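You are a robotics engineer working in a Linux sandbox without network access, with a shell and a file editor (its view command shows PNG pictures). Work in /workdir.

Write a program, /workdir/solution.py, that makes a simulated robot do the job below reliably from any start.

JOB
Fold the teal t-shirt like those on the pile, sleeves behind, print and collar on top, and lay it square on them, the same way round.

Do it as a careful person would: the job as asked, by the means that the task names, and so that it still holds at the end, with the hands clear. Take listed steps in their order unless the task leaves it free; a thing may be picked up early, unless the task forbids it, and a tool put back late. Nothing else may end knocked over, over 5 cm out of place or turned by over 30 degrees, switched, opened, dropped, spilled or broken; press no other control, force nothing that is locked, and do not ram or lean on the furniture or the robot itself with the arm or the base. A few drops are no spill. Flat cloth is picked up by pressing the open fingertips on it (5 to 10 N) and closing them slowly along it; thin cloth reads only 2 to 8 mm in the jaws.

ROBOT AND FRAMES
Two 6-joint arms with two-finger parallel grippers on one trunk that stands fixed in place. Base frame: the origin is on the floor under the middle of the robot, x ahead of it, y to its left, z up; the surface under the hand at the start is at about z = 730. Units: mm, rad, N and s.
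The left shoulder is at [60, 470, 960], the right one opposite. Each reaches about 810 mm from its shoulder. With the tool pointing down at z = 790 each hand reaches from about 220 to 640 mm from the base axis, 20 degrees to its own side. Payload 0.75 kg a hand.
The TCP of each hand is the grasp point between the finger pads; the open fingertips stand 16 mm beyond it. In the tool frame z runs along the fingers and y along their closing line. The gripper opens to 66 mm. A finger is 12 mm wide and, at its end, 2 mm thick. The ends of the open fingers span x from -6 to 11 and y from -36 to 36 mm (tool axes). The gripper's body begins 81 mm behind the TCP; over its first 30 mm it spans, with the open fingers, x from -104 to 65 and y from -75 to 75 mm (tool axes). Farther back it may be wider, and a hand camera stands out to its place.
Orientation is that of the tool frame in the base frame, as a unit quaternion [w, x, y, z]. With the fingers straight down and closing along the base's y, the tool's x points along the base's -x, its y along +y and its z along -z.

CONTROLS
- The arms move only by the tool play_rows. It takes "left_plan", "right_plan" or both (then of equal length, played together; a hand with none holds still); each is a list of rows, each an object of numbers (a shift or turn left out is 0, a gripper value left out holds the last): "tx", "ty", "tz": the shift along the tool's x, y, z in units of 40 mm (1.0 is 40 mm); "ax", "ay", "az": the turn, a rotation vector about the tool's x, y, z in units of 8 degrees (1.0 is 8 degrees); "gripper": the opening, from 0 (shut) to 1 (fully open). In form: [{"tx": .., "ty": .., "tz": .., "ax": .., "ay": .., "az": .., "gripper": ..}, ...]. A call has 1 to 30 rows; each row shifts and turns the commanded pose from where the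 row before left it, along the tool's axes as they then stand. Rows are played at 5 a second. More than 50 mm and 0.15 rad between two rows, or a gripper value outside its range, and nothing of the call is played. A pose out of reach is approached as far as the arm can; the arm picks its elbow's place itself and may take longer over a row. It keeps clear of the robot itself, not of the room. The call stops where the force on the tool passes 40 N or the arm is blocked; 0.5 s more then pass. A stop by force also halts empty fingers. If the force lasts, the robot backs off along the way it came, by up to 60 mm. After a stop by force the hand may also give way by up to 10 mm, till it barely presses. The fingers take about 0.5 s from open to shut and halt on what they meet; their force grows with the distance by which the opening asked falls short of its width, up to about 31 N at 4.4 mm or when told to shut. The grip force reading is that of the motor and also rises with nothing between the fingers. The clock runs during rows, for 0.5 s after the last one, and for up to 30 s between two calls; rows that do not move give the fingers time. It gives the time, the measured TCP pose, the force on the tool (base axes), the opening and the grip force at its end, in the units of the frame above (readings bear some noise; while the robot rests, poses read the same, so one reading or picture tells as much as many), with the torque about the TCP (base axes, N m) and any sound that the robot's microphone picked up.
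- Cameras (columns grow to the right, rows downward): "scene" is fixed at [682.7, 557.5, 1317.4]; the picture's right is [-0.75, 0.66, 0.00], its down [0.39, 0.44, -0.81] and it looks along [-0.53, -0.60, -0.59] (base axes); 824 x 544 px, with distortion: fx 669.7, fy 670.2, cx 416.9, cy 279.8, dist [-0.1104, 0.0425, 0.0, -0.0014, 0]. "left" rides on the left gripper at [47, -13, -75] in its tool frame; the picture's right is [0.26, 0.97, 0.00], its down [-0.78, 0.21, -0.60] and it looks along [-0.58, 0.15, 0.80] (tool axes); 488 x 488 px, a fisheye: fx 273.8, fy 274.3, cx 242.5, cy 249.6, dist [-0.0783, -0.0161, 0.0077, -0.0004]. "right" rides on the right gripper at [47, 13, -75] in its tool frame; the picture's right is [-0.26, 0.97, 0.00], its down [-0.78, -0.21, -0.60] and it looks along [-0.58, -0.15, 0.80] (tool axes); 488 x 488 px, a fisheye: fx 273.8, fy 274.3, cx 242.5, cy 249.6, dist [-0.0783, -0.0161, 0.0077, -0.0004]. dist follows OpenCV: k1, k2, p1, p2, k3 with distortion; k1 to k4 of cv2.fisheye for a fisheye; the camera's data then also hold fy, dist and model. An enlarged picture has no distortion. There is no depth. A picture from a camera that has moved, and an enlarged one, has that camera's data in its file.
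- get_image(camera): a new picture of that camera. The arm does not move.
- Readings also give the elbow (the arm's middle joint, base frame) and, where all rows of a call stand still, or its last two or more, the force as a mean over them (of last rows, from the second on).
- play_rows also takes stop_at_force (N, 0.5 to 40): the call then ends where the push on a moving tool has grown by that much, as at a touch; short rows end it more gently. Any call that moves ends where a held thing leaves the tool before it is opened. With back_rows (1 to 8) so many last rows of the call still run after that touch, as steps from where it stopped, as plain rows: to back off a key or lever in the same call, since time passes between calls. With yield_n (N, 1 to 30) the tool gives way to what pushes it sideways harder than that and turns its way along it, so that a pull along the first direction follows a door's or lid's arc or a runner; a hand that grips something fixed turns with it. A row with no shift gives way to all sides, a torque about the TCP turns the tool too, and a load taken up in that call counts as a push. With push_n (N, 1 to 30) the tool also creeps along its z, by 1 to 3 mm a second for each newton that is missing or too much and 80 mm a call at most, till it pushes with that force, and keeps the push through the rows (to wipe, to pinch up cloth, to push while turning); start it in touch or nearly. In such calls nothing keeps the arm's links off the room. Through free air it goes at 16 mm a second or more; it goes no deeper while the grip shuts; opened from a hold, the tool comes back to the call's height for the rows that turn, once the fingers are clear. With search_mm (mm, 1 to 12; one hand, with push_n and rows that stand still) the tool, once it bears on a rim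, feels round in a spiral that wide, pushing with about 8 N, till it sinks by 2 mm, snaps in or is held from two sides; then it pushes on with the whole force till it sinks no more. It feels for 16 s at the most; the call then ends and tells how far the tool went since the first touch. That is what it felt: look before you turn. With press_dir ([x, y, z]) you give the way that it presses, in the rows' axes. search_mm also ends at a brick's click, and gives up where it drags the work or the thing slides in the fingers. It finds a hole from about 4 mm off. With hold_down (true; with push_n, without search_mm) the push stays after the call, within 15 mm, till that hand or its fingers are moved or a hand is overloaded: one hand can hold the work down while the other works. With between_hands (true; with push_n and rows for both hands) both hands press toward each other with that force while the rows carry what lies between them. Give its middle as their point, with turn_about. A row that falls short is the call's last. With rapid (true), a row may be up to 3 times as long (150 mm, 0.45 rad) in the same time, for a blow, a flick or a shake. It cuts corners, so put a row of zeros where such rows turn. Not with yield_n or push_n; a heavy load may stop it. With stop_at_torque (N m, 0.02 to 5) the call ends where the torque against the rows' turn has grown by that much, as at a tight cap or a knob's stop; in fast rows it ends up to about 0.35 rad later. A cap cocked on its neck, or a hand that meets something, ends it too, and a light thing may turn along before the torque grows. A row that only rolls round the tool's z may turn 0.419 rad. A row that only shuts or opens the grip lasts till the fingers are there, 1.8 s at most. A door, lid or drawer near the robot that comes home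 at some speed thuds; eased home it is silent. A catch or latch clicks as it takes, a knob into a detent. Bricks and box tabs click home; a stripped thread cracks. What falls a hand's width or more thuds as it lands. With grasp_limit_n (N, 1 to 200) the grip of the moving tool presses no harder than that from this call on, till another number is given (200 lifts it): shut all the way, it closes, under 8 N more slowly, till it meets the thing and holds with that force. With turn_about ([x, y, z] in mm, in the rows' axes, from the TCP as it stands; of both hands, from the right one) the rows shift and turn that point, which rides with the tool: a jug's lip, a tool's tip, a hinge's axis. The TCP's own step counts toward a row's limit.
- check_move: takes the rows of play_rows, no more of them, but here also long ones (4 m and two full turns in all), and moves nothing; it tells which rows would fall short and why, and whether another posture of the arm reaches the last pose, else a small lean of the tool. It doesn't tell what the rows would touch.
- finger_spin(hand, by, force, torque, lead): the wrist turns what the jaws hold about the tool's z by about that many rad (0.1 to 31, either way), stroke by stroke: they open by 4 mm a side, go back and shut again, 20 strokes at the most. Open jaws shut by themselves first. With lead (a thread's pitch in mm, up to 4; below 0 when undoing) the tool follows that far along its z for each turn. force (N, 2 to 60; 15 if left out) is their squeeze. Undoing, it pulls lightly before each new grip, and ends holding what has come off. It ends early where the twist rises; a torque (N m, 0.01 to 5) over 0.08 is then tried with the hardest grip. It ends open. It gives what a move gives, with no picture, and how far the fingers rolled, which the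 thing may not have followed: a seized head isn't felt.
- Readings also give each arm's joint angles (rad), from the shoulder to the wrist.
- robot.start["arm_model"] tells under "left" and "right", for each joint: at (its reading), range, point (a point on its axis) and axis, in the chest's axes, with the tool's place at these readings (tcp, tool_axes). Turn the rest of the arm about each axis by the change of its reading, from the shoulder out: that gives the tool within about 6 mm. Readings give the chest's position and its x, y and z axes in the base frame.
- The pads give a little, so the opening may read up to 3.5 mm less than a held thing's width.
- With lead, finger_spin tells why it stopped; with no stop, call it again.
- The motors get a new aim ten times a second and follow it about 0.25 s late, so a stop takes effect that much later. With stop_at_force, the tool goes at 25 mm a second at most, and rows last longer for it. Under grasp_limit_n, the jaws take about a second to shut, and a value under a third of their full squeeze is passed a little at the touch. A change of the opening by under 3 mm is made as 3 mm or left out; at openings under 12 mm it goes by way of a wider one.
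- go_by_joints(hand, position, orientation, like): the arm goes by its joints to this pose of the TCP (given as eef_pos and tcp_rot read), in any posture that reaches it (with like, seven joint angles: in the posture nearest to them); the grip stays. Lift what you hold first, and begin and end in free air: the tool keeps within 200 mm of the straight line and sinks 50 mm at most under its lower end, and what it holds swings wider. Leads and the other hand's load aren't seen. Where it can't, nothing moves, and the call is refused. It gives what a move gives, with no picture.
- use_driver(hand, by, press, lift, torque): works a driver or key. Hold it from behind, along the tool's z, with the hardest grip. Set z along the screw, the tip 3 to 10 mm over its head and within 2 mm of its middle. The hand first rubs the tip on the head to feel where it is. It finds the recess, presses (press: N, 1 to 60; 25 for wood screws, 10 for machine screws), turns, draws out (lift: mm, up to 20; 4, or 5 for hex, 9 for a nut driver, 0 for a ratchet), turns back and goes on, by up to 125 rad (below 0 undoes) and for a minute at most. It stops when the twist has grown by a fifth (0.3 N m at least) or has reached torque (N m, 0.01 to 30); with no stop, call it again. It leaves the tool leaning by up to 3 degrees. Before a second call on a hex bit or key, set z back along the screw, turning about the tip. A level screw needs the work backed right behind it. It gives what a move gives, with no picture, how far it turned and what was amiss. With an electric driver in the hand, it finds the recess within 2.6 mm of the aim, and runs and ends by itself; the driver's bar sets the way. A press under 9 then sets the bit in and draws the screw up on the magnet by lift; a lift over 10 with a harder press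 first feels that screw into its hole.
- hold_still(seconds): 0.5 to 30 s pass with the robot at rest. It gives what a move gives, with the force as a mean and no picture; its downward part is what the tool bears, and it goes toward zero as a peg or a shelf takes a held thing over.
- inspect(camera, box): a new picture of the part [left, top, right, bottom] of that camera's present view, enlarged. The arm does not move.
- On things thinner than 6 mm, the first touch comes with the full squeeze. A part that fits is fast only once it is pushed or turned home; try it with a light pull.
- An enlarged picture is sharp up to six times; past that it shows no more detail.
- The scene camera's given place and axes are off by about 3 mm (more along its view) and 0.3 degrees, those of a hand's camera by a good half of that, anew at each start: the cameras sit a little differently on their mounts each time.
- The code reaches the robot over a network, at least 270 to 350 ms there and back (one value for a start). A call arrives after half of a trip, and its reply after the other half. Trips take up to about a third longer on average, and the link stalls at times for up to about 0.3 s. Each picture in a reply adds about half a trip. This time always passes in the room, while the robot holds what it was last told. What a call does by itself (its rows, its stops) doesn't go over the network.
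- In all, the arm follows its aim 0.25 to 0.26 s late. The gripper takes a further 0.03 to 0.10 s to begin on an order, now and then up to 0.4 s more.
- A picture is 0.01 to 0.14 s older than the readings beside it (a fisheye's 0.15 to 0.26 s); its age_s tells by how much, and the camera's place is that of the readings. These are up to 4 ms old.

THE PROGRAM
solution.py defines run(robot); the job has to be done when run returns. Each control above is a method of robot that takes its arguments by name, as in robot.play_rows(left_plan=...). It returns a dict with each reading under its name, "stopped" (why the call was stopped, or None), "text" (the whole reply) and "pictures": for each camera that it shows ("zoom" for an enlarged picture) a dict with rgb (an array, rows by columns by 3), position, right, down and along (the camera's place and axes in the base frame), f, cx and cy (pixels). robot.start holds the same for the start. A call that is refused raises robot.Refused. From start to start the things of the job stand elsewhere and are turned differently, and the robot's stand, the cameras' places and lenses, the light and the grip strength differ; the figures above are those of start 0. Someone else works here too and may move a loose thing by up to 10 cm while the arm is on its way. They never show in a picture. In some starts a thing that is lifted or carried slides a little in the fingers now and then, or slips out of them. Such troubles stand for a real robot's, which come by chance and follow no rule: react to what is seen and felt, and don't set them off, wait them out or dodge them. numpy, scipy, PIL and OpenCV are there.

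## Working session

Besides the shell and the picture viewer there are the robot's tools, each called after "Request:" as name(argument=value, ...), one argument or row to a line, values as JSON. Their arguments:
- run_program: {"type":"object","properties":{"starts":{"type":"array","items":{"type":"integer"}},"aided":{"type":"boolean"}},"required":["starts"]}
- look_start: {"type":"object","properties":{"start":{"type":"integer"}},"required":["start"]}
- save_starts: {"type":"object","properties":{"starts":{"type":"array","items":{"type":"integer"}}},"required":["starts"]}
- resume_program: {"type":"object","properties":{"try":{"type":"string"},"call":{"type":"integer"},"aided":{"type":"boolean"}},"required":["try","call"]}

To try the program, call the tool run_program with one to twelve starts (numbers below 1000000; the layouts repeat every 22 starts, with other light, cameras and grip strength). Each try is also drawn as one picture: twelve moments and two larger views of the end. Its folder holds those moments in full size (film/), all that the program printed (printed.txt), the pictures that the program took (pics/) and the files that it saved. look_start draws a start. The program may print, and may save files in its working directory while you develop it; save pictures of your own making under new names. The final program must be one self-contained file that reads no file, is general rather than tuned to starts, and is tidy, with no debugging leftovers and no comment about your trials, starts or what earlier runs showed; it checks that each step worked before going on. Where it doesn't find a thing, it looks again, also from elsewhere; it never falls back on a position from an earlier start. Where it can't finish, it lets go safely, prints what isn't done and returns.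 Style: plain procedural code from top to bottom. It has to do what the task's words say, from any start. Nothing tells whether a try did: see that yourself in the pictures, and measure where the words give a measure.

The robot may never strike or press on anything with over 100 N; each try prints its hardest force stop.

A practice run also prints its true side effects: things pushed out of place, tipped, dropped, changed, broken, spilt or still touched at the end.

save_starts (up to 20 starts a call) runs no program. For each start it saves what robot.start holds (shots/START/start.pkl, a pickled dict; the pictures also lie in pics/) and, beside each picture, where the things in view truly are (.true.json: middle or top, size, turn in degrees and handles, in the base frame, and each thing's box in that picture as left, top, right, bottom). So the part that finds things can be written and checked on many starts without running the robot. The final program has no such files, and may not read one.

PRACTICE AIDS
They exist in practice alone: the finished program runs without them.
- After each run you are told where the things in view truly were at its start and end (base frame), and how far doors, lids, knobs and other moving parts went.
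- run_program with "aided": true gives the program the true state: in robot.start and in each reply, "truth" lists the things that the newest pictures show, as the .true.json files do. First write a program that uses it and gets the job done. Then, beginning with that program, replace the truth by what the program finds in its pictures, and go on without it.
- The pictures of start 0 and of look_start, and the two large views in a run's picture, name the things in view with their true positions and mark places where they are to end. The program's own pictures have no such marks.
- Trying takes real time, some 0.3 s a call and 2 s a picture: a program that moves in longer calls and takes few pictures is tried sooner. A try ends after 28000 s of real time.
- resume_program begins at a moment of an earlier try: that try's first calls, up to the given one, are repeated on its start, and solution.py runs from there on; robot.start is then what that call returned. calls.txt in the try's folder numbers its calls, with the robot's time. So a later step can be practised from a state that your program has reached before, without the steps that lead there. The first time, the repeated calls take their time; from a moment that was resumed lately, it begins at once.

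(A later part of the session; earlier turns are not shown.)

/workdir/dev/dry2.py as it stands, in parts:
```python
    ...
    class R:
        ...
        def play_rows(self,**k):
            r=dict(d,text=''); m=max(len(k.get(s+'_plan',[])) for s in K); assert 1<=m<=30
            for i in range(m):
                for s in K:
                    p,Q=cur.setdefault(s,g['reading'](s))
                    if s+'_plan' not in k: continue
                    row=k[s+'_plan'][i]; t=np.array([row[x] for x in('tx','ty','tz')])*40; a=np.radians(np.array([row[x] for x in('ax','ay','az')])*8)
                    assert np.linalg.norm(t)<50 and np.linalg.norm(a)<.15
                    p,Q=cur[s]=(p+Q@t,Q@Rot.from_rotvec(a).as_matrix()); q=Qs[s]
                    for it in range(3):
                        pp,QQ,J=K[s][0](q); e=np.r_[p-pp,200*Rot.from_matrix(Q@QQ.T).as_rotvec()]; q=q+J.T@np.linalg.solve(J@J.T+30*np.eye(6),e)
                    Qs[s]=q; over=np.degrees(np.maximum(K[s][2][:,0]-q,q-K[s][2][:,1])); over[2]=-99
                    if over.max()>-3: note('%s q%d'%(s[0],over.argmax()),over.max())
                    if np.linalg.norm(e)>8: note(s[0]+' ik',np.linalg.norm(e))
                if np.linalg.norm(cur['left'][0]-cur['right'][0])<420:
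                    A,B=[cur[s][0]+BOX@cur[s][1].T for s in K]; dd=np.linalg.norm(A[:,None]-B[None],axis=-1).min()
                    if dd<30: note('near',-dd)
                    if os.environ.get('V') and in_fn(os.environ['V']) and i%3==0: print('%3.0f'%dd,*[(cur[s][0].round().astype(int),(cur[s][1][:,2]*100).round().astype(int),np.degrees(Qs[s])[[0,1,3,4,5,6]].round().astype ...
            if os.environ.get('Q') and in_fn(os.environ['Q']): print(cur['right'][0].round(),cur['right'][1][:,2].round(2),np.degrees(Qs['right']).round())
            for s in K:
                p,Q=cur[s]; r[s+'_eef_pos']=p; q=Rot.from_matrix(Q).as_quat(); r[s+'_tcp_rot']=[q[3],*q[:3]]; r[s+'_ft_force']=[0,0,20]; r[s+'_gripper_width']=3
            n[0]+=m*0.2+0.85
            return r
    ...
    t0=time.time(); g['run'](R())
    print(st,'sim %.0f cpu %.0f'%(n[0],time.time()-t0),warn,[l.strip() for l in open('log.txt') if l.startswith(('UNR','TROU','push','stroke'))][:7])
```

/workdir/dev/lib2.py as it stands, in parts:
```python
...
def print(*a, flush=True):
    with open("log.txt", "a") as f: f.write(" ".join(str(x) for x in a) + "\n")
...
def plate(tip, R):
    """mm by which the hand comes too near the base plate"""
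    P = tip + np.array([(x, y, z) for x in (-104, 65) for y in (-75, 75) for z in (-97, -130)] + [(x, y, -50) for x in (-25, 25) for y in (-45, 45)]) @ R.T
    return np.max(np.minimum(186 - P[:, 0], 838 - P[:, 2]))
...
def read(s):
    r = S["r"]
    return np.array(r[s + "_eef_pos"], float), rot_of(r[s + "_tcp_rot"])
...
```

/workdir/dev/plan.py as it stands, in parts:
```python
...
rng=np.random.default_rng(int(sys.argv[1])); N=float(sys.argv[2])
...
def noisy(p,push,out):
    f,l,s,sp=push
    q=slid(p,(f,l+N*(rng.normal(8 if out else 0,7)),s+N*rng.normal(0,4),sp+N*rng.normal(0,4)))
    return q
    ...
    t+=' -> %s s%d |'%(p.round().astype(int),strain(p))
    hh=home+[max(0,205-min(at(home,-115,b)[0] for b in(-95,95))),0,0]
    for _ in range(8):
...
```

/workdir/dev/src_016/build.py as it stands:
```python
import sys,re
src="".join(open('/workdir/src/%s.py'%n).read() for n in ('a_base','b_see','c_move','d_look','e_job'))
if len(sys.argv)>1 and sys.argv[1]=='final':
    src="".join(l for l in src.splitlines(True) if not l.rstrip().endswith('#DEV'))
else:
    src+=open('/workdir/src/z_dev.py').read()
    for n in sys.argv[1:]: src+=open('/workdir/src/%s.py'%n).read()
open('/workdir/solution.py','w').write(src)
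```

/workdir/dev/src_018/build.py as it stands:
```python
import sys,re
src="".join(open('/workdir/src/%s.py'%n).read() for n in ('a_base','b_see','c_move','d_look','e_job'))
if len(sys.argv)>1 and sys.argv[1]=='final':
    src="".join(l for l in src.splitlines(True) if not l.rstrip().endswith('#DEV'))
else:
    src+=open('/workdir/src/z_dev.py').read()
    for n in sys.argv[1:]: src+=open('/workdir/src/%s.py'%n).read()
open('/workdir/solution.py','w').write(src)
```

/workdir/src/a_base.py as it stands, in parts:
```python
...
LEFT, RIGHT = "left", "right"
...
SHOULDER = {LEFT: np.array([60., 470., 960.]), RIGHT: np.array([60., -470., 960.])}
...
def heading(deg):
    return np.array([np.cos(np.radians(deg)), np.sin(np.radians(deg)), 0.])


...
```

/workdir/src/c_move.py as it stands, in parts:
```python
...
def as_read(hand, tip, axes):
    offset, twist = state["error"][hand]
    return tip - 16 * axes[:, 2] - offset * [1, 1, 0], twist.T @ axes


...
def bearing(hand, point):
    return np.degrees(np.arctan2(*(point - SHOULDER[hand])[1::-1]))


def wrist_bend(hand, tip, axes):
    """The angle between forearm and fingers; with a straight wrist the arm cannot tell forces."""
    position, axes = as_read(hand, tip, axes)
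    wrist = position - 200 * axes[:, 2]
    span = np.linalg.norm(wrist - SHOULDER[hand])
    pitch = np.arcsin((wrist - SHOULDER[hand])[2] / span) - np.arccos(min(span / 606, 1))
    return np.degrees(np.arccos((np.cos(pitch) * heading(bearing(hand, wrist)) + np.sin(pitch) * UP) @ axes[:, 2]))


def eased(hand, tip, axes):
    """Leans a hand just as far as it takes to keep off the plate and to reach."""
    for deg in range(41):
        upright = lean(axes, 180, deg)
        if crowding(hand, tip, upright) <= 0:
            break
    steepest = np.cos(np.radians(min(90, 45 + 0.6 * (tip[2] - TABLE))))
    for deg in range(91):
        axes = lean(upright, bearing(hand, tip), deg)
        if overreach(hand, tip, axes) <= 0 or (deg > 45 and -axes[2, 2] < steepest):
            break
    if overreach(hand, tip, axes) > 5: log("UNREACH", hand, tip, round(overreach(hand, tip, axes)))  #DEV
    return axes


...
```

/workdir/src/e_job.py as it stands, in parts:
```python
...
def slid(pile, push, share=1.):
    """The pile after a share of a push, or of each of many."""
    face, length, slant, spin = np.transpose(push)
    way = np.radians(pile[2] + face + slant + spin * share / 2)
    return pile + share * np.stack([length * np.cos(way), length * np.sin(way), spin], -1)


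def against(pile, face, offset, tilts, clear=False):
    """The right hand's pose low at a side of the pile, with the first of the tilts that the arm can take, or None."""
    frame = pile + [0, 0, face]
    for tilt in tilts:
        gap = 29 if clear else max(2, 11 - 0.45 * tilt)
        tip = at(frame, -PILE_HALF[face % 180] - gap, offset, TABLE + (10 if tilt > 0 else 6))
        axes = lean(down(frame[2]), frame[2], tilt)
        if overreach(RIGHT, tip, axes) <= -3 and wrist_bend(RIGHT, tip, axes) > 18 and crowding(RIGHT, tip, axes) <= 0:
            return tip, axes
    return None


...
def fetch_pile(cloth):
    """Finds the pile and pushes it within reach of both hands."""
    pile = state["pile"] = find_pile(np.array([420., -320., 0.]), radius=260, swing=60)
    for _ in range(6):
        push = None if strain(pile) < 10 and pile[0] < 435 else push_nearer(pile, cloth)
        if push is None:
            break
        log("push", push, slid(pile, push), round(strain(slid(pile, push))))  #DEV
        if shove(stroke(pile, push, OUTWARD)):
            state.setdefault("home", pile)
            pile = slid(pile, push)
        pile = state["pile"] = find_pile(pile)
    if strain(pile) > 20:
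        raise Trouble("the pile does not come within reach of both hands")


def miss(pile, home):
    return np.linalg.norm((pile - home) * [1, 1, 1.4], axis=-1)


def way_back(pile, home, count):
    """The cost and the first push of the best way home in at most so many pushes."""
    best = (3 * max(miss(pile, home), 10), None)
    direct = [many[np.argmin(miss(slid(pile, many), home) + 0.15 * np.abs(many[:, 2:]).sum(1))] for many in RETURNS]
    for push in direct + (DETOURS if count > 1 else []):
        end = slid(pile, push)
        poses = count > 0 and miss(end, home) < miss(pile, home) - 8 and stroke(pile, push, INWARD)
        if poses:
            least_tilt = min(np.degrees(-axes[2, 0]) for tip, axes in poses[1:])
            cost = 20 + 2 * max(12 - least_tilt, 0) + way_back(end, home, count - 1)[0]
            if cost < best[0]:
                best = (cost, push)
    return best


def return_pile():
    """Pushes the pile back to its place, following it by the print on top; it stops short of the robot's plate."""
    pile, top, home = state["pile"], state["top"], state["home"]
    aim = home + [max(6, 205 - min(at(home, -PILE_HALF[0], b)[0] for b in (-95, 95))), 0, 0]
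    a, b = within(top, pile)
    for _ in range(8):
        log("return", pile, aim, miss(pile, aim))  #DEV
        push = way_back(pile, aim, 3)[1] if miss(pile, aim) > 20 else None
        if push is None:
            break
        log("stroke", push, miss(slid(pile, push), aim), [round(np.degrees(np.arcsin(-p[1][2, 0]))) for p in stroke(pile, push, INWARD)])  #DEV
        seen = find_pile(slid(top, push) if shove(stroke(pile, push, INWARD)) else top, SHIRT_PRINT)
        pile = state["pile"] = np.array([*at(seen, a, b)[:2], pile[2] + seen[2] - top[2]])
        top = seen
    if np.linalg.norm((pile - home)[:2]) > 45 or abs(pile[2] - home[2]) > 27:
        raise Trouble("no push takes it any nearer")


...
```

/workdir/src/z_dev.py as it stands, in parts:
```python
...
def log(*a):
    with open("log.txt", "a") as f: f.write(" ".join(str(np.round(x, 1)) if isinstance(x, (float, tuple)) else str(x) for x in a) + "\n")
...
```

```bash
cd /workdir/src; python3 - <<'E'
s=open('c_move.py').read()
i=s.index('def wrist_bend('); j=s.index('def eased(')
s=s[:i]+'''def wrist_bent(hand, tip, axes):
    """Whether the fingers keep well under the forearm's line; near it the wrist whirls and cannot tell forces."""
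    position, axes = as_read(hand, tip, axes)
    wrist = position - 200 * axes[:, 2]
    span = np.linalg.norm(wrist - SHOULDER[hand])
    pitch = np.arcsin((wrist - SHOULDER[hand])[2] / span) - np.arccos(min(span / 606, 1))
    outward, upward = heading(bearing(hand, wrist)) @ axes[:, 2], axes[2, 2]
    return outward * np.cos(pitch) + upward * np.sin(pitch) < 0.95 and outward * np.sin(pitch) - upward * np.cos(pitch) > 0.14


'''+s[j:]
open('c_move.py','w').write(s)
s=open('e_job.py').read()
s=s.replace("wrist_bend(RIGHT, tip, axes) > 18","wrist_bent(RIGHT, tip, axes)")
s=s.replace('''            least_tilt = min(np.degrees(-axes[2, 0]) for tip, axes in poses[1:])
            cost = 20 + 2 * max(12 - least_tilt, 0) +''','''            tilts = [np.degrees(-axes[2, 0]) for tip, axes in poses]
            cost = 20 + 2 * max(12 - min(tilts[1:]), 0) + 4 * max(4 - tilts[0], 0) +''')
open('e_job.py','w').write(s)
E
python3 build.py; cd ../dev; sed -i "s/\[l.strip() for l in open('log.txt') if l.startswith(('UNR','TROU','push','stroke'))\]\[:7\]/' '.join(' '.join(l.split()) for l in open('log.txt') if l.startswith(('UNR','TROU','stroke')))/; s/if dd<30: note/if dd<5: note/" dry2.py; (python3 dry2.py 0 3 4 8 9 10 13 > /tmp/p1 2>&1 &  python3 dry2.py 11 17 18 19 21 > /tmp/p2 2>&1; wait); cat /tmp/p1 /tmp/p2 | cut -c1-420;  (python3 plan.py 3 1 0 3 4 8 10 11 17 18 19 21 > /tmp/p1 &  python3 plan.py 4 1  0 3 4 8 10 11 17 18 19 21 > /tmp/p2; wait); cat /tmp/p1 /tmp/p2 | cut -c1-230
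```

```text
0 sim 236 cpu 3 {} stroke [ 0. 60. 0. -6.] 121.0 [-1, 14, 26, 26, 26, 26] stroke [-90. 120. 6. 14.4] 4.2 [5, 11, 20, 26, 26, 26]
3 sim 275 cpu 4 {} stroke [-90. 120. 0. 24.] 130.8 [17, 26, 26, 26, 26, 26] stroke [-90. 90. 0. 0.] 94.2 [26, 26, 26, 26, 26, 26] stroke [ 0. 90. 6. -18.] 5.2 [-1, 2, 2, 5, 8, 11]
4 sim 258 cpu 3 {} stroke [ 0. 60. 0. -6.] 90.4 [-1, 11, 26, 26, 26, 26] stroke [-90. 60. 0. 6.] 67.9 [8, 14, 17, 23, 26, 26] stroke [ 0. 60. -6. 14.4] 5.9 [11, 26, 23, 20, 11, 11]
8 sim 273 cpu 5 {} stroke [ 0. 60. 0. -6.] 153.3 [-4, 11, 26, 26, 26, 26] stroke [-90. 90. 0. 9.] 108.7 [5, 11, 20, 26, 26, 26] stroke [ 0. 110. -6. -17.6] 5.6 [20, 26, 26, 26, 26, 26]
9 sim 233 cpu 3 {} stroke [-90. 150. 6. 36.] 27.3 [17, 26, 26, 26, 26, 26] stroke [ 0. 20. 0. -4.8] 10.9 [2, 2, 5, 5, 5, 5]
10 sim 235 cpu 4 {} stroke [-90. 180. 0. 36.] 66.8 [17, 23, 26, 26, 26, 26] stroke [ 0. 70. 0. -8.4] 5.5 [2, 2, 2, 5, 5, 8]
13 sim 234 cpu 2 {} stroke [-90. 130. 6. 31.2] 41.2 [20, 26, 26, 26, 26, 26] stroke [ 0. 40. 0. -4.8] 1.7 [2, 2, 5, 5, 5, 8]
11 sim 244 cpu 3 {} stroke [-90. 210. 0. 42.] 126.4 [20, 26, 26, 26, 26, 26] stroke [ 0. 120. 6. -24.] 9.2 [-1, -1, 2, 5, 8, 11]
17 sim 242 cpu 3 {} stroke [-90. 170. 6. 40.8] 99.8 [20, 26, 26, 26, 26, 26] stroke [ 0. 90. 6. -21.6] 7.0 [2, 2, 5, 8, 8, 14]
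18 sim 208 cpu 3 {} stroke [-90. 200. 6. 32.] 17.1 [20, 26, 26, 26, 26, 26]
19 sim 234 cpu 2 {} stroke [-90. 180. 0. 36.] 65.4 [20, 26, 26, 26, 26, 26] stroke [ 0. 60. 6. -7.2] 8.2 [-4, -1, 2, 2, 2, 5]
21 sim 248 cpu 4 {} stroke [-90. 210. 0. 42.] 137.3 [17, 23, 26, 26, 26, 26] stroke [ 0. 130. 6. -31.2] 7.3 [-1, 2, 5, 8, 11, 17]
0 (444, -310, 2)  (90,160,24,-6) -> [ 391 -166   -8] s-11 | (-90,150,6,24) t23 (0,30,6,-7) t5 [  5 -20   1] cpu 1
3 (484, -367, -7)  (180,90,0,4) (90,190,6,0) (90,20,-12,-5) -> [ 358 -138    2] s4 | (-90,90,0,18) t23 (-90,150,0,-15) t26 (0,70,0,-17) t5 [-14   3  -3] cpu 3
4 (479, -287, 2)  (180,90,0,-7) (90,120,6,-5) -> [ 370 -168   -8] s-15 | (-90,150,6,36) t26 (0,60,0,-6) t5 [-8  9 23] cpu 1
8 (506, -344, -29)  (180,120,0,24) (90,110,6,0) -> [ 392 -161  -17] s-38 | (0,60,0,-6) t20 (-90,120,0,12) t5 (0,120,0,-14) t14 [-4 17  2] cpu 4
10 (468, -322, 19)  (90,170,24,-27) -> [ 391 -159  -11] s-26 | (-90,180,0,36) t17 (0,50,-6,0) t2 [-4  1  1] cpu 2
11 (501, -345, 2)  (180,110,0,-9) (90,170,6,0) -> [ 375 -162   -9] s-21 | (-90,150,0,30) t23 (0,90,0,0) t-1 (-90,100,6,-24) t26 [ -6 -20   2] cpu 3
17 (504, -320, 1)  (180,110,0,-4) (90,150,6,0) -> [ 363 -152   -4] s-9 | (-90,90,0,18) t23 (-90,90,0,-9) t26 (0,90,0,-9) t5 [ -5 -11   4] cpu 4
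18 (417, -379, 12)  (90,200,6,-24) -> [ 361 -175  -13] s-21 | (-90,210,6,34) t23 [-47  -2   3] cpu 1
19 (434, -321, 16)  (90,170,18,-20) -> [ 371 -166   -4] s-8 | (-90,170,6,27) t26 [-29  -6   4] cpu 1
21 (532, -352, -7)  (180,140,0,0) (90,150,0,0) -> [ 380 -160    0] s-3 | (-90,210,0,21) t23 (0,100,0,-24) t2 [14 -3  4] cpu 2
0 (444, -310, 2)  (90,160,24,-6) -> [ 388 -156  -11] s-28 | (-90,160,6,32) t17 [-14  -2  25] cpu 1
3 (484, -367, -7)  (180,90,0,4) (90,180,6,0) -> [ 386 -167   -6] s-8 | (-90,120,0,24) t17 (-90,100,6,0) t26 (0,70,6,-14) t8 [  1 -10  -4] cpu 3
4 (479, -287, 2)  (180,90,0,-7) (90,120,6,-5) -> [ 387 -169  -10] s-13 | (-90,140,6,34) t20 (0,70,0,-17) t8 [19  3  3] cpu 1
8 (506, -344, -29)  (180,120,0,24) (90,130,0,-5) -> [ 381 -157   -5] s-16 | (-90,90,0,18) t23 (-90,90,0,-9) t26 (0,100,0,-24) t5 [-9 11  6] cpu 4
10 (468, -322, 19)  (90,170,24,-27) -> [ 412 -166  -12] s-15 | (-90,170,6,41) t14 [ 8  0 19] cpu 2
11 (501, -345, 2)  (180,110,0,-9) (90,160,6,0) -> [ 377 -168   -6] s-9 | (-90,120,0,12) t23 (-90,90,0,9) t26 (0,100,6,-12) t5 [6 5 4] cpu 3
17 (504, -320, 1)  (180,110,0,-4) (90,160,0,0) -> [ 380 -156   -3] s-12 | (-90,180,0,18) t26 (0,110,0,-9) t-1 [11 -3 -1] cpu 2
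18 (417, -379, 12)  (90,200,6,-24) -> [ 385 -174   -7] s-3 | (-90,210,6,17) t23 [10 -3  0] cpu 1
19 (434, -321, 16)  (90,170,18,-20) -> [ 347 -156   -5] s5 | (-90,190,6,38) t26 [-25 -14  14] cpu 1
21 (532, -352, -7)  (180,140,0,0) (90,170,6,0) -> [ 389 -157   -4] s-12 | (-90,210,0,21) t17 (0,130,0,-21) t2 [ 3 10 10] cpu 4
```

```bash
cd /workdir/src; python3 - <<'E'
s=open('e_job.py').read()
s=s.replace('''        if push is None:
            break
        log("stroke"''','''        if push is None:
            break
        if push[1] > 170:
            push = push * [1, 0.6, 1, 0.6]
        log("stroke"''')
s=s.replace('"""Pushes the pile back to its place, following it by the print on top; it stops short of the robot\'s plate."""','''"""Pushes the pile back to its place, but not against the robot's plate.

    It follows the pile by the print on top, and looks again part way through a long push.
    """''')
open('e_job.py','w').write(s)
s=open('../dev/plan.py').read()
s=s.replace("max(0,205","max(6,205").replace("        tl=min(","        if push[1]>170: push=push*[1,.6,1,.6]\n        tl=min(").replace("q=slid(p,(f,l+N*(rng.normal(8 if out else 0,7)),s+N*rng.normal(0,4),sp+N*rng.normal(0,4)))","q=slid(p,(f,l+N*(rng.normal(8 if out else 0,7)),s+N*rng.normal(0,4),sp+N*rng.normal(0,3)))")
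open('../dev/plan.py','w').write(s)
E
python3 build.py; cd ../dev; (for k in 5 6 7; do python3 plan.py $k 1; done > /tmp/p1 &  for k in 8 9 10; do python3 plan.py $k 1; done > /tmp/p2; wait); python3 - <<'E'
import re,numpy as np
R=[]
for l in open('/tmp/p1').readlines()+open('/tmp/p2').readlines():
    e=np.array(re.findall(r'\[(.*?)\]',l)[-1].split(),float); n=l.split('|')[1].count('(')
    R.append((np.hypot(*e[:2]),abs(e[2]),n))
    if np.hypot(*e[:2])>32 or abs(e[2])>18 or n>4: print(l.strip()[:250])
print(np.percentile(R,[50,90,100],axis=0))
E
```

```text
2 (310, -302, 5)  (90,140,-18,-11) -> [ 366 -173   -6] s-5 | (-90,120,0,12) t26 (180,50,6,-2) t26 [33  9 -2] cpu 0
8 (506, -344, -29)  (180,120,0,24) (90,140,0,-6) -> [ 386 -150   -9] s-29 | (-90,90,0,18) t20 (-90,60,0,6) t26 (-90,60,0,-6) t26 (0,110,6,-26) t-1 [22 -3 25] cpu 5
0 (444, -310, 2)  (90,160,24,-6) -> [ 360 -159   -4] s-4 | (-90,90,0,18) t26 (-90,90,0,18) t26 (0,60,0,-6) t-1 [11 15 25] cpu 2
2 (310, -302, 5)  (90,140,-18,-11) -> [ 358 -162    0] s1 | (-90,140,-6,0) t23 [34  3 -4] cpu 0
8 (506, -344, -29)  (180,120,0,24) (90,140,6,0) -> [ 368 -155   -3] s-12 | (-90,90,0,18) t26 (-90,90,0,-9) t26 (0,90,0,-9) t2 (-90,30,6,-7) t26 [-4 -2 23] cpu 5
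2 (310, -302, 5)  (90,140,-18,-11) -> [ 379 -159  -14] s-34 | (-90,150,0,15) t14 (180,40,0,6) t26 [33  4  0] cpu 0
[[12.06232028  4.          2.        ]
 [23.08679276 13.          3.        ]
 [34.20526275 25.          4.        ]]
```

```bash
cd /workdir/src; sed -i 's/\[1, 1, 1.4\]/[1, 1, 1.8]/' e_job.py; python3 build.py; cd ../dev; python3 plan.py 5 1 0 8 | cut -c1-200
```

```text
0 (444, -310, 2)  (90,160,24,-6) -> [ 386 -157   -2] s-8 | (-90,160,6,13) t23 (0,40,6,-3) t2 [ 2 -5  2] cpu 1
8 (506, -344, -29)  (180,120,0,24) (90,130,6,0) -> [ 380 -162  -12] s-27 | (-90,120,0,24) t20 (-90,100,6,-4) t26 (0,110,6,-26) t2 [ -1 -32   9] cpu 3
```

Request:
run_program(
  starts=[66,68,69,74,76,83,84,87],
  aided=true,
)

```text
start 66: the program ran to its end; ended at 349 s after 194 calls; force stops 1, the hardest at 40 N; side effects: none; picture: runs/019_start66/film.png
truly, at the start (base frame, mm): teal t-shirt middle [442.0, 136.0, 732.0], its own corners (two of the hem, then the upper outer ends) [[184.0, 13.0, 732.0], [244.0, 341.0, 732.0], [600.0, 364.0, 733.0], [510.0, -133.0, 733.0]], the middle of its top edge [642.0, 100.0, 732.0], 100% lying open; folded teal t-shirt middle [444.0, -310.0, 761.0], turned -88.0 degrees; folded teal t-shirt middle [455.0, -317.0, 740.0], turned -91.0 degrees
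truly, at the end (base frame, mm): teal t-shirt middle [433.0, -311.0, 784.0], its own corners (two of the hem, then the upper outer ends) [[512.0, -263.0, 773.0], [501.0, -299.0, 779.0], [481.0, -303.0, 775.0], [442.0, -327.0, 793.0]], the middle of its top edge [550.0, -301.0, 773.0], 29% lying open; folded teal t-shirt middle [446.0, -307.0, 761.0], turned -85.0 degrees; folded teal t-shirt middle [445.0, -301.0, 740.0], turned -81.0 degrees

start 68: the program ran to its end; ended at 299 s after 173 calls; force stops 0; side effects: none; picture: runs/019_start68/film.png
truly, at the start (base frame, mm): teal t-shirt middle [415.0, 166.0, 732.0], its own corners (two of the hem, then the upper outer ends) [[188.0, -7.0, 732.0], [179.0, 326.0, 732.0], [523.0, 422.0, 733.0], [537.0, -83.0, 733.0]], the middle of its top edge [618.0, 172.0, 732.0], 100% lying open; folded teal t-shirt middle [310.0, -302.0, 761.0], turned -85.0 degrees; folded teal t-shirt middle [324.0, -307.0, 740.0], turned -88.0 degrees
truly, at the end (base frame, mm): teal t-shirt middle [315.0, -303.0, 784.0], its own corners (two of the hem, then the upper outer ends) [[400.0, -277.0, 786.0], [388.0, -293.0, 773.0], [343.0, -306.0, 772.0], [345.0, -324.0, 785.0]], the middle of its top edge [428.0, -326.0, 776.0], 28% lying open; folded teal t-shirt middle [331.0, -304.0, 761.0], turned -94.0 degrees; folded teal t-shirt middle [343.0, -311.0, 740.0], turned -94.0 degrees; mixing dish middle [372.0, -750.0, 928.0], turned 0.0 degrees
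truly, parts that move: top sink counter drawer slides from 0 (shut) to 475 (open) mm: 0 at the start, 0 to 0 on the way, 0 at the end

start 69: the program ran to its end; ended at 401 s after 218 calls; force stops 0; side effects: none; picture: runs/019_start69/film.png
truly, at the start (base frame, mm): teal t-shirt middle [459.0, 137.0, 732.0], its own corners (two of the hem, then the upper outer ends) [[206.0, 5.0, 732.0], [254.0, 335.0, 732.0], [609.0, 371.0, 733.0], [537.0, -129.0, 733.0]], the middle of its top edge [660.0, 108.0, 732.0], 100% lying open; folded teal t-shirt middle [484.0, -367.0, 761.0], turned -97.0 degrees; folded teal t-shirt middle [493.0, -382.0, 740.0], turned -100.0 degrees
truly, at the end (base frame, mm): teal t-shirt middle [477.0, -379.0, 785.0], its own corners (two of the hem, then the upper outer ends) [[582.0, -347.0, 773.0], [562.0, -411.0, 773.0], [526.0, -382.0, 780.0], [495.0, -399.0, 790.0]], the middle of its top edge [585.0, -393.0, 775.0], 28% lying open; folded teal t-shirt middle [483.0, -370.0, 761.0], turned -99.0 degrees; folded teal t-shirt middle [483.0, -377.0, 740.0], turned -96.0 degrees; mixing dish middle [372.0, -750.0, 928.0], turned 0.0 degrees
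truly, parts that move: spray bottle trigger turns from 0 (shut) to 20 (open) degrees: -0 at the start, -0 to -0 on the way, -0 at the end

start 74: the program ran to its end; ended at 379 s after 207 calls; force stops 0; side effects: tee pile was pushed out of place; picture: runs/019_start74/film.png
truly, at the start (base frame, mm): teal t-shirt middle [465.0, 134.0, 732.0], its own corners (two of the hem, then the upper outer ends) [[277.0, -80.0, 732.0], [202.0, 244.0, 732.0], [520.0, 406.0, 733.0], [634.0, -85.0, 733.0]], the middle of its top edge [662.0, 180.0, 732.0], 100% lying open; folded teal t-shirt middle [506.0, -344.0, 761.0], turned -119.0 degrees; folded teal t-shirt middle [510.0, -351.0, 740.0], turned -121.0 degrees
truly, at the end (base frame, mm): teal t-shirt middle [490.0, -332.0, 784.0], its own corners (two of the hem, then the upper outer ends) [[599.0, -337.0, 773.0], [539.0, -301.0, 773.0], [519.0, -325.0, 773.0], [522.0, -369.0, 779.0]], the middle of its top edge [603.0, -385.0, 775.0], 31% lying open; folded teal t-shirt middle [452.0, -319.0, 740.0], turned -93.0 degrees; folded teal t-shirt middle [512.0, -337.0, 761.0], turned -114.0 degrees; mixing dish middle [372.0, -750.0, 928.0], turned 0.0 degrees
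truly, parts that move: spray bottle trigger turns from 0 (shut) to 20 (open) degrees: -0 at the start, -0 to -0 on the way, -0 at the end

start 76: the program ran to its end; ended at 354 s after 202 calls; force stops 0; side effects: none; picture: runs/019_start76/film.png
truly, at the start (base frame, mm): teal t-shirt middle [472.0, 117.0, 732.0], its own corners (two of the hem, then the upper outer ends) [[283.0, -97.0, 732.0], [209.0, 228.0, 732.0], [527.0, 389.0, 733.0], [640.0, -103.0, 733.0]], the middle of its top edge [670.0, 163.0, 732.0], 100% lying open; folded teal t-shirt middle [468.0, -322.0, 761.0], turned -71.0 degrees; folded teal t-shirt middle [481.0, -323.0, 740.0], turned -74.0 degrees
truly, at the end (base frame, mm): teal t-shirt middle [475.0, -323.0, 784.0], its own corners (two of the hem, then the upper outer ends) [[540.0, -273.0, 778.0], [567.0, -319.0, 773.0], [527.0, -308.0, 773.0], [506.0, -335.0, 789.0]], the middle of its top edge [581.0, -289.0, 774.0], 29% lying open; folded teal t-shirt middle [476.0, -322.0, 761.0], turned -74.0 degrees; folded teal t-shirt middle [477.0, -323.0, 740.0], turned -73.0 degrees; mixing dish middle [372.0, -750.0, 928.0], turned 0.0 degrees

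start 83: the program ran to its end; ended at 332 s after 187 calls; force stops 0; side effects: none; picture: runs/019_start83/film.png
truly, at the start (base frame, mm): teal t-shirt middle [521.0, 149.0, 732.0], its own corners (two of the hem, then the upper outer ends) [[273.0, 8.0, 732.0], [308.0, 339.0, 732.0], [662.0, 388.0, 733.0], [609.0, -114.0, 733.0]], the middle of its top edge [723.0, 128.0, 732.0], 100% lying open; folded teal t-shirt middle [504.0, -320.0, 761.0], turned -89.0 degrees; folded teal t-shirt middle [515.0, -328.0, 740.0], turned -92.0 degrees
truly, at the end (base frame, mm): teal t-shirt middle [513.0, -325.0, 783.0], its own corners (two of the hem, then the upper outer ends) [[610.0, -281.0, 774.0], [589.0, -335.0, 773.0], [543.0, -312.0, 774.0], [542.0, -347.0, 784.0]], the middle of its top edge [623.0, -325.0, 774.0], 30% lying open; folded teal t-shirt middle [513.0, -318.0, 761.0], turned -87.0 degrees; folded teal t-shirt middle [516.0, -319.0, 740.0], turned -84.0 degrees; mixing dish middle [422.0, -700.0, 928.0], turned 0.0 degrees
truly, parts that move: spray bottle trigger turns from 0 (shut) to 20 (open) degrees: -0 at the start, -0 to -0 on the way, -0 at the end; top sink counter drawer slides from 0 (shut) to 475 (open) mm: 0 at the start, 0 to 0 on the way, 0 at the end; second sink counter drawer slides from 0 (shut) to 475 (open) mm: 0 at the start, 0 to 0 on the way, 0 at the end

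start 84: the program ran to its end; ended at 328 s after 178 calls; force stops 0; side effects: none; picture: runs/019_start84/film.png
truly, at the start (base frame, mm): teal t-shirt middle [481.0, 158.0, 732.0], its own corners (two of the hem, then the upper outer ends) [[254.0, -14.0, 732.0], [245.0, 319.0, 732.0], [589.0, 413.0, 733.0], [603.0, -91.0, 733.0]], the middle of its top edge [684.0, 163.0, 732.0], 100% lying open; folded teal t-shirt middle [417.0, -379.0, 761.0], turned -78.0 degrees; folded teal t-shirt middle [430.0, -378.0, 740.0], turned -81.0 degrees
truly, at the end (base frame, mm): teal t-shirt middle [383.0, -386.0, 784.0], its own corners (two of the hem, then the upper outer ends) [[454.0, -359.0, 782.0], [382.0, -365.0, 779.0], [457.0, -345.0, 774.0], [414.0, -402.0, 786.0]], the middle of its top edge [501.0, -342.0, 773.0], 30% lying open; folded teal t-shirt middle [398.0, -378.0, 761.0], turned -70.0 degrees; folded teal t-shirt middle [409.0, -379.0, 740.0], turned -69.0 degrees; mixing dish middle [372.0, -750.0, 928.0], turned 0.0 degrees
truly, parts that move: top sink counter drawer slides from 0 (shut) to 475 (open) mm: 0 at the start, 0 to 0 on the way, 0 at the end; second sink counter drawer slides from 0 (shut) to 475 (open) mm: 0 at the start, 0 to 0 on the way, 0 at the end; spray bottle trigger turns from 0 (shut) to 20 (open) degrees: -0 at the start, -0 to -0 on the way, -0 at the end

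start 87: the program ran to its end; ended at 348 s after 189 calls; force stops 0; side effects: none; picture: runs/019_start87/film.png
truly, at the start (base frame, mm): teal t-shirt middle [498.0, 131.0, 732.0], its own corners (two of the hem, then the upper outer ends) [[273.0, -43.0, 732.0], [261.0, 290.0, 732.0], [604.0, 387.0, 733.0], [622.0, -117.0, 733.0]], the middle of its top edge [701.0, 138.0, 732.0], 100% lying open
truly, at the end (base frame, mm): teal t-shirt middle [489.0, -352.0, 777.0], its own corners (two of the hem, then the upper outer ends) [[457.0, -396.0, 785.0], [473.0, -338.0, 773.0], [553.0, -345.0, 773.0], [533.0, -363.0, 781.0]], the middle of its top edge [632.0, -360.0, 773.0], 34% lying open; folded teal t-shirt middle [537.0, -333.0, 761.0], turned -90.0 degrees; folded teal t-shirt middle [536.0, -333.0, 740.0], turned -90.0 degrees
```

```bash
cd /workdir/runs; for d in 019_*; do echo "== $d"; grep -E "^(push|return|stroke|endpile|TROUBLE|STOP|SHORT|packet|DEVERR)" $d/log.txt | sed -e 's/array//g' -e 's/| l .*| r/| r/' | cut -c1-150; grep -E "^T (laid|home)" $d/log.txt | cut -c1-18 | tr '\n' ' '; echo; done; cd ../dev;  K=99 N=6 python3 top.py ../runs/019_*
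```

```text
== 019_start66
push [ 90.  140.   24.  -11.2] [ 397.8 -176.3  -10. ] -4
pushed t=141/474  | r [ 403 -294  742] e[0 0 6] F[-12 -10   4] w66.0 g0
pushed t=142/476  | r [ 403 -294  741] e[ 0  0 11] F[-13 -11  16] w66.0 g0
push [90.  10.   0.  -2.4] [ 388.2 -167.7   -5. ] -4
pushed t=157/490  | r [ 329 -279  741] e[ 1 -2  5] F[ -9 -11   6] w66.0 g0
pushed t=158/491  | r [ 329 -278  740] e[ 3 -2  9] F[-5 -8 14] w65.8 g0
packet [ 7.1 -6.3] 4.5
return [ 390.4 -164.1   -5.5] [ 450.8 -308.1    1.2] 156.6
stroke [-90. 150.   6.  18.] 41.1 [17, 23, 26, 26, 26, 26]
pushed t=307/951  | r [ 355 -224  738] e[-4  1 -2] F[ 9 12 -8] w65.5 g0
pushed t=308/958  | r [ 357 -228  738] e[-7 -2 -4] F[ 0  0 -8] w65.5 g0
return [ 419.8 -312.    11.7] [ 450.8 -308.1    1.2] 36.5
stroke [ 0.  30.   0.  -7.2] 6.0 [2, 5, 5, 5, 8, 8]
pushed t=329/992  | r [ 321 -268  749] e[-3 -1  9] F[-12 -11   9] w65.8 g1
STOP stopped in row 1 (right hand): the force on the tool passed its limit at 40 N (the readings are from after the stop); the commanded pose is now t
pushed t=330/998 stopped in row 1 (right hand): the force on t | r [ 322 -268  749] e[0 0 0] F[2 3 7] w65.8 g1
return [ 449.4 -310.6    4.7] [ 450.8 -308.1    1.2] 6.9
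endpile [([ 446., -307.,    5.]), ([ 445., -301.,    9.])]
T laid top 821.0 c T laid top 804.0 c T home top 804.0 c 
== 019_start68
push [ 90.  140.  -18.  -11.2] [ 355.5 -170.6   -6.2] -5
pushed t=134/481  | r [ 297 -281  740] e[ 1 -2  4] F[ -8 -11   7] w65.8 g0
pushed t=135/483  | r [ 298 -281  740] e[ 3 -4  8] F[ -9 -15  18] w65.8 g0
packet [  3.5 -16.1] -3.1
return [ 350.5 -168.3   -5.3] [ 327.8 -303.3    5. ] 138.1
stroke [-90.  140.   -6.    5.6] 9.3 [17, 23, 26, 26, 26, 26]
pushed t=276/935  | r [ 328 -210  735] e[-3 -1 -5] F[ 9 13 -5] w66.0 g0
pushed t=278/942  | r [ 328 -213  735] e[ -5  -3 -10] F[ 3  5 -8] w66.0 g0
return [ 331.7 -308.7   -1.5] [ 327.8 -303.3    5. ] 13.5
endpile [([ 331., -304.,   -4.]), ([ 343., -311.,   -4.])]
T laid top 825.0 c T laid top 806.0 c T home top 806.0 c 
== 019_start69
push [180.   90.    0.    3.6] [ 395.9 -357.3   -2.8] 186
pushed t=138/472  | r [ 535 -352  736] e[4 4 0] F[16  3 -1] w65.9 g0
pushed t=140/474  | r [ 530 -352  736] e[3 7 0] F[15  5 -1] w65.9 g0
push [ 90. 200.   0.   0.] [ 400.8 -157.5   -3.9] -7
pushed t=160/493  | r [ 396 -272  744] e[ 3 -1  8] F[ -9 -11   8] w65.9 g0
pushed t=161/494  | r [ 396 -271  744] e[ 6  0 16] F[-5 -7 22] w65.9 g0
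packet [ 6.6 -8. ] 4.3
SHORT right hand : row 8 (row 8: joint 5 at its end (1 is at the shoulder); short by 1.0 mm and 0.07 rad) t=288/923  | r [ 375 -162 1006] e[-2 -3  8] 
return [ 402.1 -147.    -4.2] [ 491.6 -364.5   -6.4] 235.3
stroke [-90.  90.   0.  18.] 156.2 [8, 14, 23, 26, 26, 26]
SHORT right hand : row 1 (row 1: joint 5 at its end (1 is at the shoulder); short by 4.0 mm and 0.087 rad) t=295/934  | r [ 374 -162 1006] e[-2 -4  5]
pushed t=310/967  | r [ 345 -153  739] e[ 0  0 -1] F[ 7 14  0] w65.9 g0
pushed t=311/972  | r [ 345 -153  739] e[ 0 -1 -1] F[ 5  8 -1] w65.9 g0
return [ 411.9 -233.1   19.7] [ 491.6 -364.5   -6.4] 160.7
stroke [-90. 150.   0. -15.] 54.2 [26, 26, 26, 26, 26, 26]
pushed t=337/1023  | r [ 456 -281  739] e[-1  1 -1] F[11 12 -1] w65.9 g0
pushed t=338/1029  | r [ 456 -281  739] e[-1  1 -3] F[10 12 -3] w65.9 g0
return [ 438.3 -377.4    4.5] [ 491.6 -364.5   -6.4] 58.3
stroke [  0.  50.   6. -10.] 8.9 [5, 8, 8, 11, 17, 20]
pushed t=360/1063  | r [ 374 -333  746] e[-1 -2  6] F[-10  -7  10] w65.9 g0
pushed t=362/1066  | r [ 377 -332  746] e[ 1 -2 13] F[-20 -10  29] w65.9 g0
return [ 473.1 -376.3   -4.7] [ 491.6 -364.5   -6.4] 22.1
stroke [ 0.  20.   6.  -0.8] 11.6 [8, 11, 11, 11, 14, 14]
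pushed t=381/1084  | r [ 374 -370  746] e[ 0 -2  6] F[-12  -4  10] w65.5 g0
pushed t=382/1087  | r [ 376 -369  746] e[ 3 -3 12] F[-19  -8  27] w65.1 g0
return [ 481.5 -376.6   -6.3] [ 491.6 -364.5   -6.4] 15.7
endpile [([ 483., -370.,   -9.]), ([ 483., -377.,   -6.])]
T laid top 823.0 c T laid top 812.0 c T home top 812.0 c 
== 019_start74
push [180.  120.    0.   19.2] [ 387.9 -307.1   -8.5] 123
pushed t=140/469  | r [ 533 -295  740] e[ 7 -1  4] F[16  4  2] w65.9 g0
pushed t=141/470  | r [ 529 -293  740] e[10 -1  8] F[18  4  4] w65.9 g1
push [ 90.  120.    6.    4.8] [ 386.8 -175.5   -9.1] -6
pushed t=159/488  | r [ 390 -293  744] e[ 3 -1  8] F[-12 -11   8] w65.9 g0
pushed t=160/489  | r [ 391 -292  744] e[ 7 -2 16] F[-7 -9 23] w65.9 g0
packet [ 1.2 -6.3] -1.5
return [ 390.5 -172.6  -10.5] [ 508.  -344.3  -27.7] 210.3
stroke [-90.  90.   0.  18.] 158.2 [14, 20, 26, 26, 26, 26]
pushed t=306/932  | r [ 332 -169  737] e[-1  3 -3] F[ 8 16 -9] w65.9 g0
pushed t=307/938  | r [ 334 -173  739] e[-1  2 -4] F[ 8 16 -8] w65.9 g0
return [ 388.9 -261.9   10.6] [ 508.  -344.3  -27.7] 160.3
stroke [-90.  60.   0.  -6.] 127.4 [26, 26, 26, 26, 26, 26]
pushed t=334/986  | r [ 408 -218  736] e[-2  5 -4] F[11 14 -6] w65.9 g0
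pushed t=335/992  | r [ 409 -223  739] e[-3  5 -6] F[11 14 -8] w65.9 g0
return [ 394.6 -322.     4.6] [ 508.  -344.3  -27.7] 129.2
stroke [  0.  120.    0.  -28.8] 8.1 [-7, 5, 20, 26, 26, 26]
pushed t=358/1043  | r [ 431 -240  757] e[ 4  8 17] F[-8 -7 14] w65.9 g0
pushed t=360/1048  | r [ 439 -239  758] e[15 17 35] F[ 2  5 27] w65.5 g0
return [ 507.1 -347.6  -20.9] [ 508.  -344.3  -27.7] 12.6
endpile [([ 512., -337.,  -24.]), ([ 452., -319.,   -3.])]
T laid top 830.0 c T laid top 813.0 c T home top 813.0 c 
== 019_start76
push [ 90.  170.   24.  -27.2] [ 383.7 -174.    -8.4] -7
pushed t=142/435  | r [ 377 -286  740] e[1 3 4] F[-9 -9  4] w65.9 g0
pushed t=143/437  | r [ 377 -285  740] e[3 6 8] F[ 2  2 10] w65.9 g0
packet [13.3  0.3] 2.6
return [ 389.2 -167.4   -8.1] [ 472.7 -322.4   18.8] 182.6
stroke [-90.  108.    0.   21.6] 92.0 [14, 20, 26, 26, 26, 26]
pushed t=286/905  | r [ 330 -182  735] e[-1  9 -5] F[ 7 16 -4] w65.9 g0
pushed t=287/915  | r [ 330 -195  737] e[-2  5 -8] F[ 7 13 -8] w65.9 g0
return [ 407.3 -272.8   21.9] [ 472.7 -322.4   18.8] 82.3
stroke [-90.   80.    6.    3.2] 34.7 [26, 26, 26, 26, 26, 26]
pushed t=311/966  | r [ 389 -257  734] e[ 0  6 -6] F[ 8 11 -4] w65.9 g0
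pushed t=312/972  | r [ 388 -263  737] e[-1  5 -9] F[ 8 11 -8] w65.9 g0
return [ 442.9 -342.5   28.2] [ 472.7 -322.4   18.8] 39.7
stroke [ 0.  40.   6.  -9.6] 5.1 [2, 5, 5, 5, 8, 8]
pushed t=333/1008  | r [ 349 -319  742] e[0 6 2] F[-10  -6   4] w65.9 g0
pushed t=334/1013  | r [ 351 -323  741] e[2 9 3] F[-2 -1  7] w65.9 g0
return [ 478.2 -329.3   19.6] [ 472.7 -322.4   18.8] 9.0
endpile [([ 476., -322.,   16.]), ([ 477., -323.,   17.])]
T laid top 821.0 c T laid top 810.0 c T home top 811.0 c 
== 019_start83
push [180.  110.    0.   -4.4] [ 392.4 -316.    -4.1] 142
pushed t=101/392  | r [ 528 -332  734] e[ 2  2 -2] F[17  4 -2] w65.7 g0
pushed t=102/394  | r [ 524 -333  734] e[ 0  3 -4] F[16  5 -3] w65.7 g0
push [ 90. 150.   0.  -6.] [ 387.4 -169.8   -6.8] -6
pushed t=120/414  | r [ 365 -284  741] e[ 0 -2  5] F[-10 -10   5] w65.7 g0
pushed t=121/416  | r [ 366 -283  740] e[ 0 -2  9] F[-14 -14  17] w65.7 g0
packet [11.  -1.8] -2.4
return [ 381.6 -161.8   -3.9] [ 508.4 -319.6    0.3] 202.6
stroke [-90.  108.    0.   10.8] 134.1 [14, 20, 26, 26, 26, 26]
pushed t=263/861  | r [ 347 -177  733] e[-5 -1 -7] F[ 9 14 -8] w65.7 g0
pushed t=264/867  | r [ 349 -179  735] e[ -7  -4 -12] F[-3 -2 -8] w65.7 g0
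return [ 387.7 -271.     8.6] [ 508.4 -319.6    0.3] 131.0
stroke [-90.   90.    6.   10.8] 102.7 [26, 26, 26, 26, 26, 26]
pushed t=290/912  | r [ 349 -273  735] e[-4  3 -5] F[ 8 12 -9] w65.7 g0
pushed t=291/917  | r [ 351 -277  739] e[-5  2 -6] F[ 9 12 -9] w65.7 g0
return [ 416.1 -360.2   21.5] [ 508.4 -319.6    0.3] 107.8
stroke [  0. 100.   6. -20.] 11.1 [2, 2, 5, 8, 11, 14]
pushed t=313/964  | r [ 384 -303  742] e[-7  0  2] F[-9 -6  6] w65.7 g0
pushed t=314/968  | r [ 391 -301  741] e[-6  2  3] F[-12  -6   5] w65.7 g0
return [ 518.3 -332.     5.3] [ 508.4 -319.6    0.3] 18.3
endpile [([ 513., -318.,    3.]), ([ 516., -319.,    6.])]
T laid top 822.0 c T laid top 806.0 c T home top 806.0 c 
== 019_start84
push [ 90.  220.    6.  -17.6] [ 378.6 -165.7   -5.4] -9
pushed t=109/397  | r [ 363 -282  742] e[ 2 -3  6] F[ -8 -13   8] w65.9 g0
pushed t=110/399  | r [ 364 -281  742] e[ 5 -5 11] F[-10 -18  20] w65.8 g0
packet [13.  -8.7] 4.7
return [ 383.8 -163.4   -7.2] [ 420.6 -382.7   12.2] 225.1
stroke [-90.  132.    6.   10.6] 93.2 [11, 20, 26, 26, 26, 26]
pushed t=278/858  | r [ 356 -200  737] e[-4  0 -3] F[ 9 15 -9] w65.5 g0
pushed t=279/864  | r [ 359 -203  737] e[-6 -3 -6] F[-2 -2 -6] w65.5 g0
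return [ 374.9 -298.    -0.5] [ 420.6 -382.7   12.2] 98.9
stroke [-90.  90.   6.  18.] 25.1 [26, 26, 26, 26, 26, 26]
pushed t=305/909  | r [ 317 -307  740] e[-2  2  0] F[ 5 12 -8] w65.5 g0
pushed t=306/914  | r [ 319 -309  740] e[-1  1  0] F[ 6 10 -9] w65.5 g0
return [ 395.5 -394.5   19.9] [ 420.6 -382.7   12.2] 31.0
endpile [([ 398., -378.,   20.]), ([ 409., -379.,   21.])]
T laid top 815.0 c T laid top 811.0 c T home top 811.0 c 
== 019_start87
push [180. 140.   0.   0.] [ 392.8 -332.    -6.5] 152
pushed t=110/347  | r [ 530 -345  736] e[4 2 0] F[18  3 -4] w66.0 g0
pushed t=111/349  | r [ 526 -345  735] e[ 3  4 -1] F[17  5 -1] w66.0 g0
push [ 90. 170.   0.   0.] [ 391.7 -164.2   -6.7] -10
pushed t=130/370  | r [ 378 -277  741] e[0 0 5] F[-11 -13   9] w66.0 g0
pushed t=131/371  | r [ 378 -277  740] e[0 1 9] F[ -9 -10  18] w65.7 g0
packet [-5.3 -8.2] -9.1
return [ 397.5 -158.    -7.7] [ 537.9 -347.9   -6.5] 236.1
stroke [-90.  90.   0.  18.] 173.3 [11, 17, 26, 26, 26, 26]
SHORT right hand : row 1 (row 1: joint 5 at its end (1 is at the shoulder); short by 4.0 mm and 0.052 rad) t=261/760  | r [ 366 -165  995] e[-2  0 -1]
SHORT right hand : row 2 (row 2: joint 5 at its end (1 is at the shoulder); short by 3.0 mm and 0.035 rad) t=263/761  | r [ 368 -164  995] e[-2 -1 -1]
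pushed t=276/797  | r [ 341 -159  736] e[ 0  1 -4] F[ 7 13  2] w65.7 g0
pushed t=277/803  | r [ 341 -162  737] e[ 1  0 -7] F[ 8 16 -2] w65.7 g0
return [ 400.9 -247.5   15.4] [ 537.9 -347.9   -6.5] 174.3
stroke [-90.  90.   0.  -9.] 122.8 [26, 26, 26, 26, 26, 26]
pushed t=304/852  | r [ 431 -234  736] e[ 3  4 -4] F[12 13 -1] w65.7 g0
pushed t=305/859  | r [ 426 -239  737] e[ 0  2 -7] F[12 13 -2] w65.7 g0
return [ 416.  -339.7    5.8] [ 537.9 -347.9   -6.5] 124.2
stroke [  0.  120.   -6.   -9.6] 5.9 [5, 5, 8, 11, 14, 20]
pushed t=328/930  | r [ 420 -313  740] e[-1  1  0] F[-10  -4   9] w65.7 g0
pushed t=329/937  | r [ 421 -313  740] e[-1  2  0] F[-11  -5   6] w65.7 g0
return [ 538.5 -339.    -0.6] [ 537.9 -347.9   -6.5] 13.9
endpile [([ 537., -333.,    0.]), ([ 536., -333.,    0.])]
T laid top 820.0 c T laid top 806.0 c T home top 806.0 c 
```

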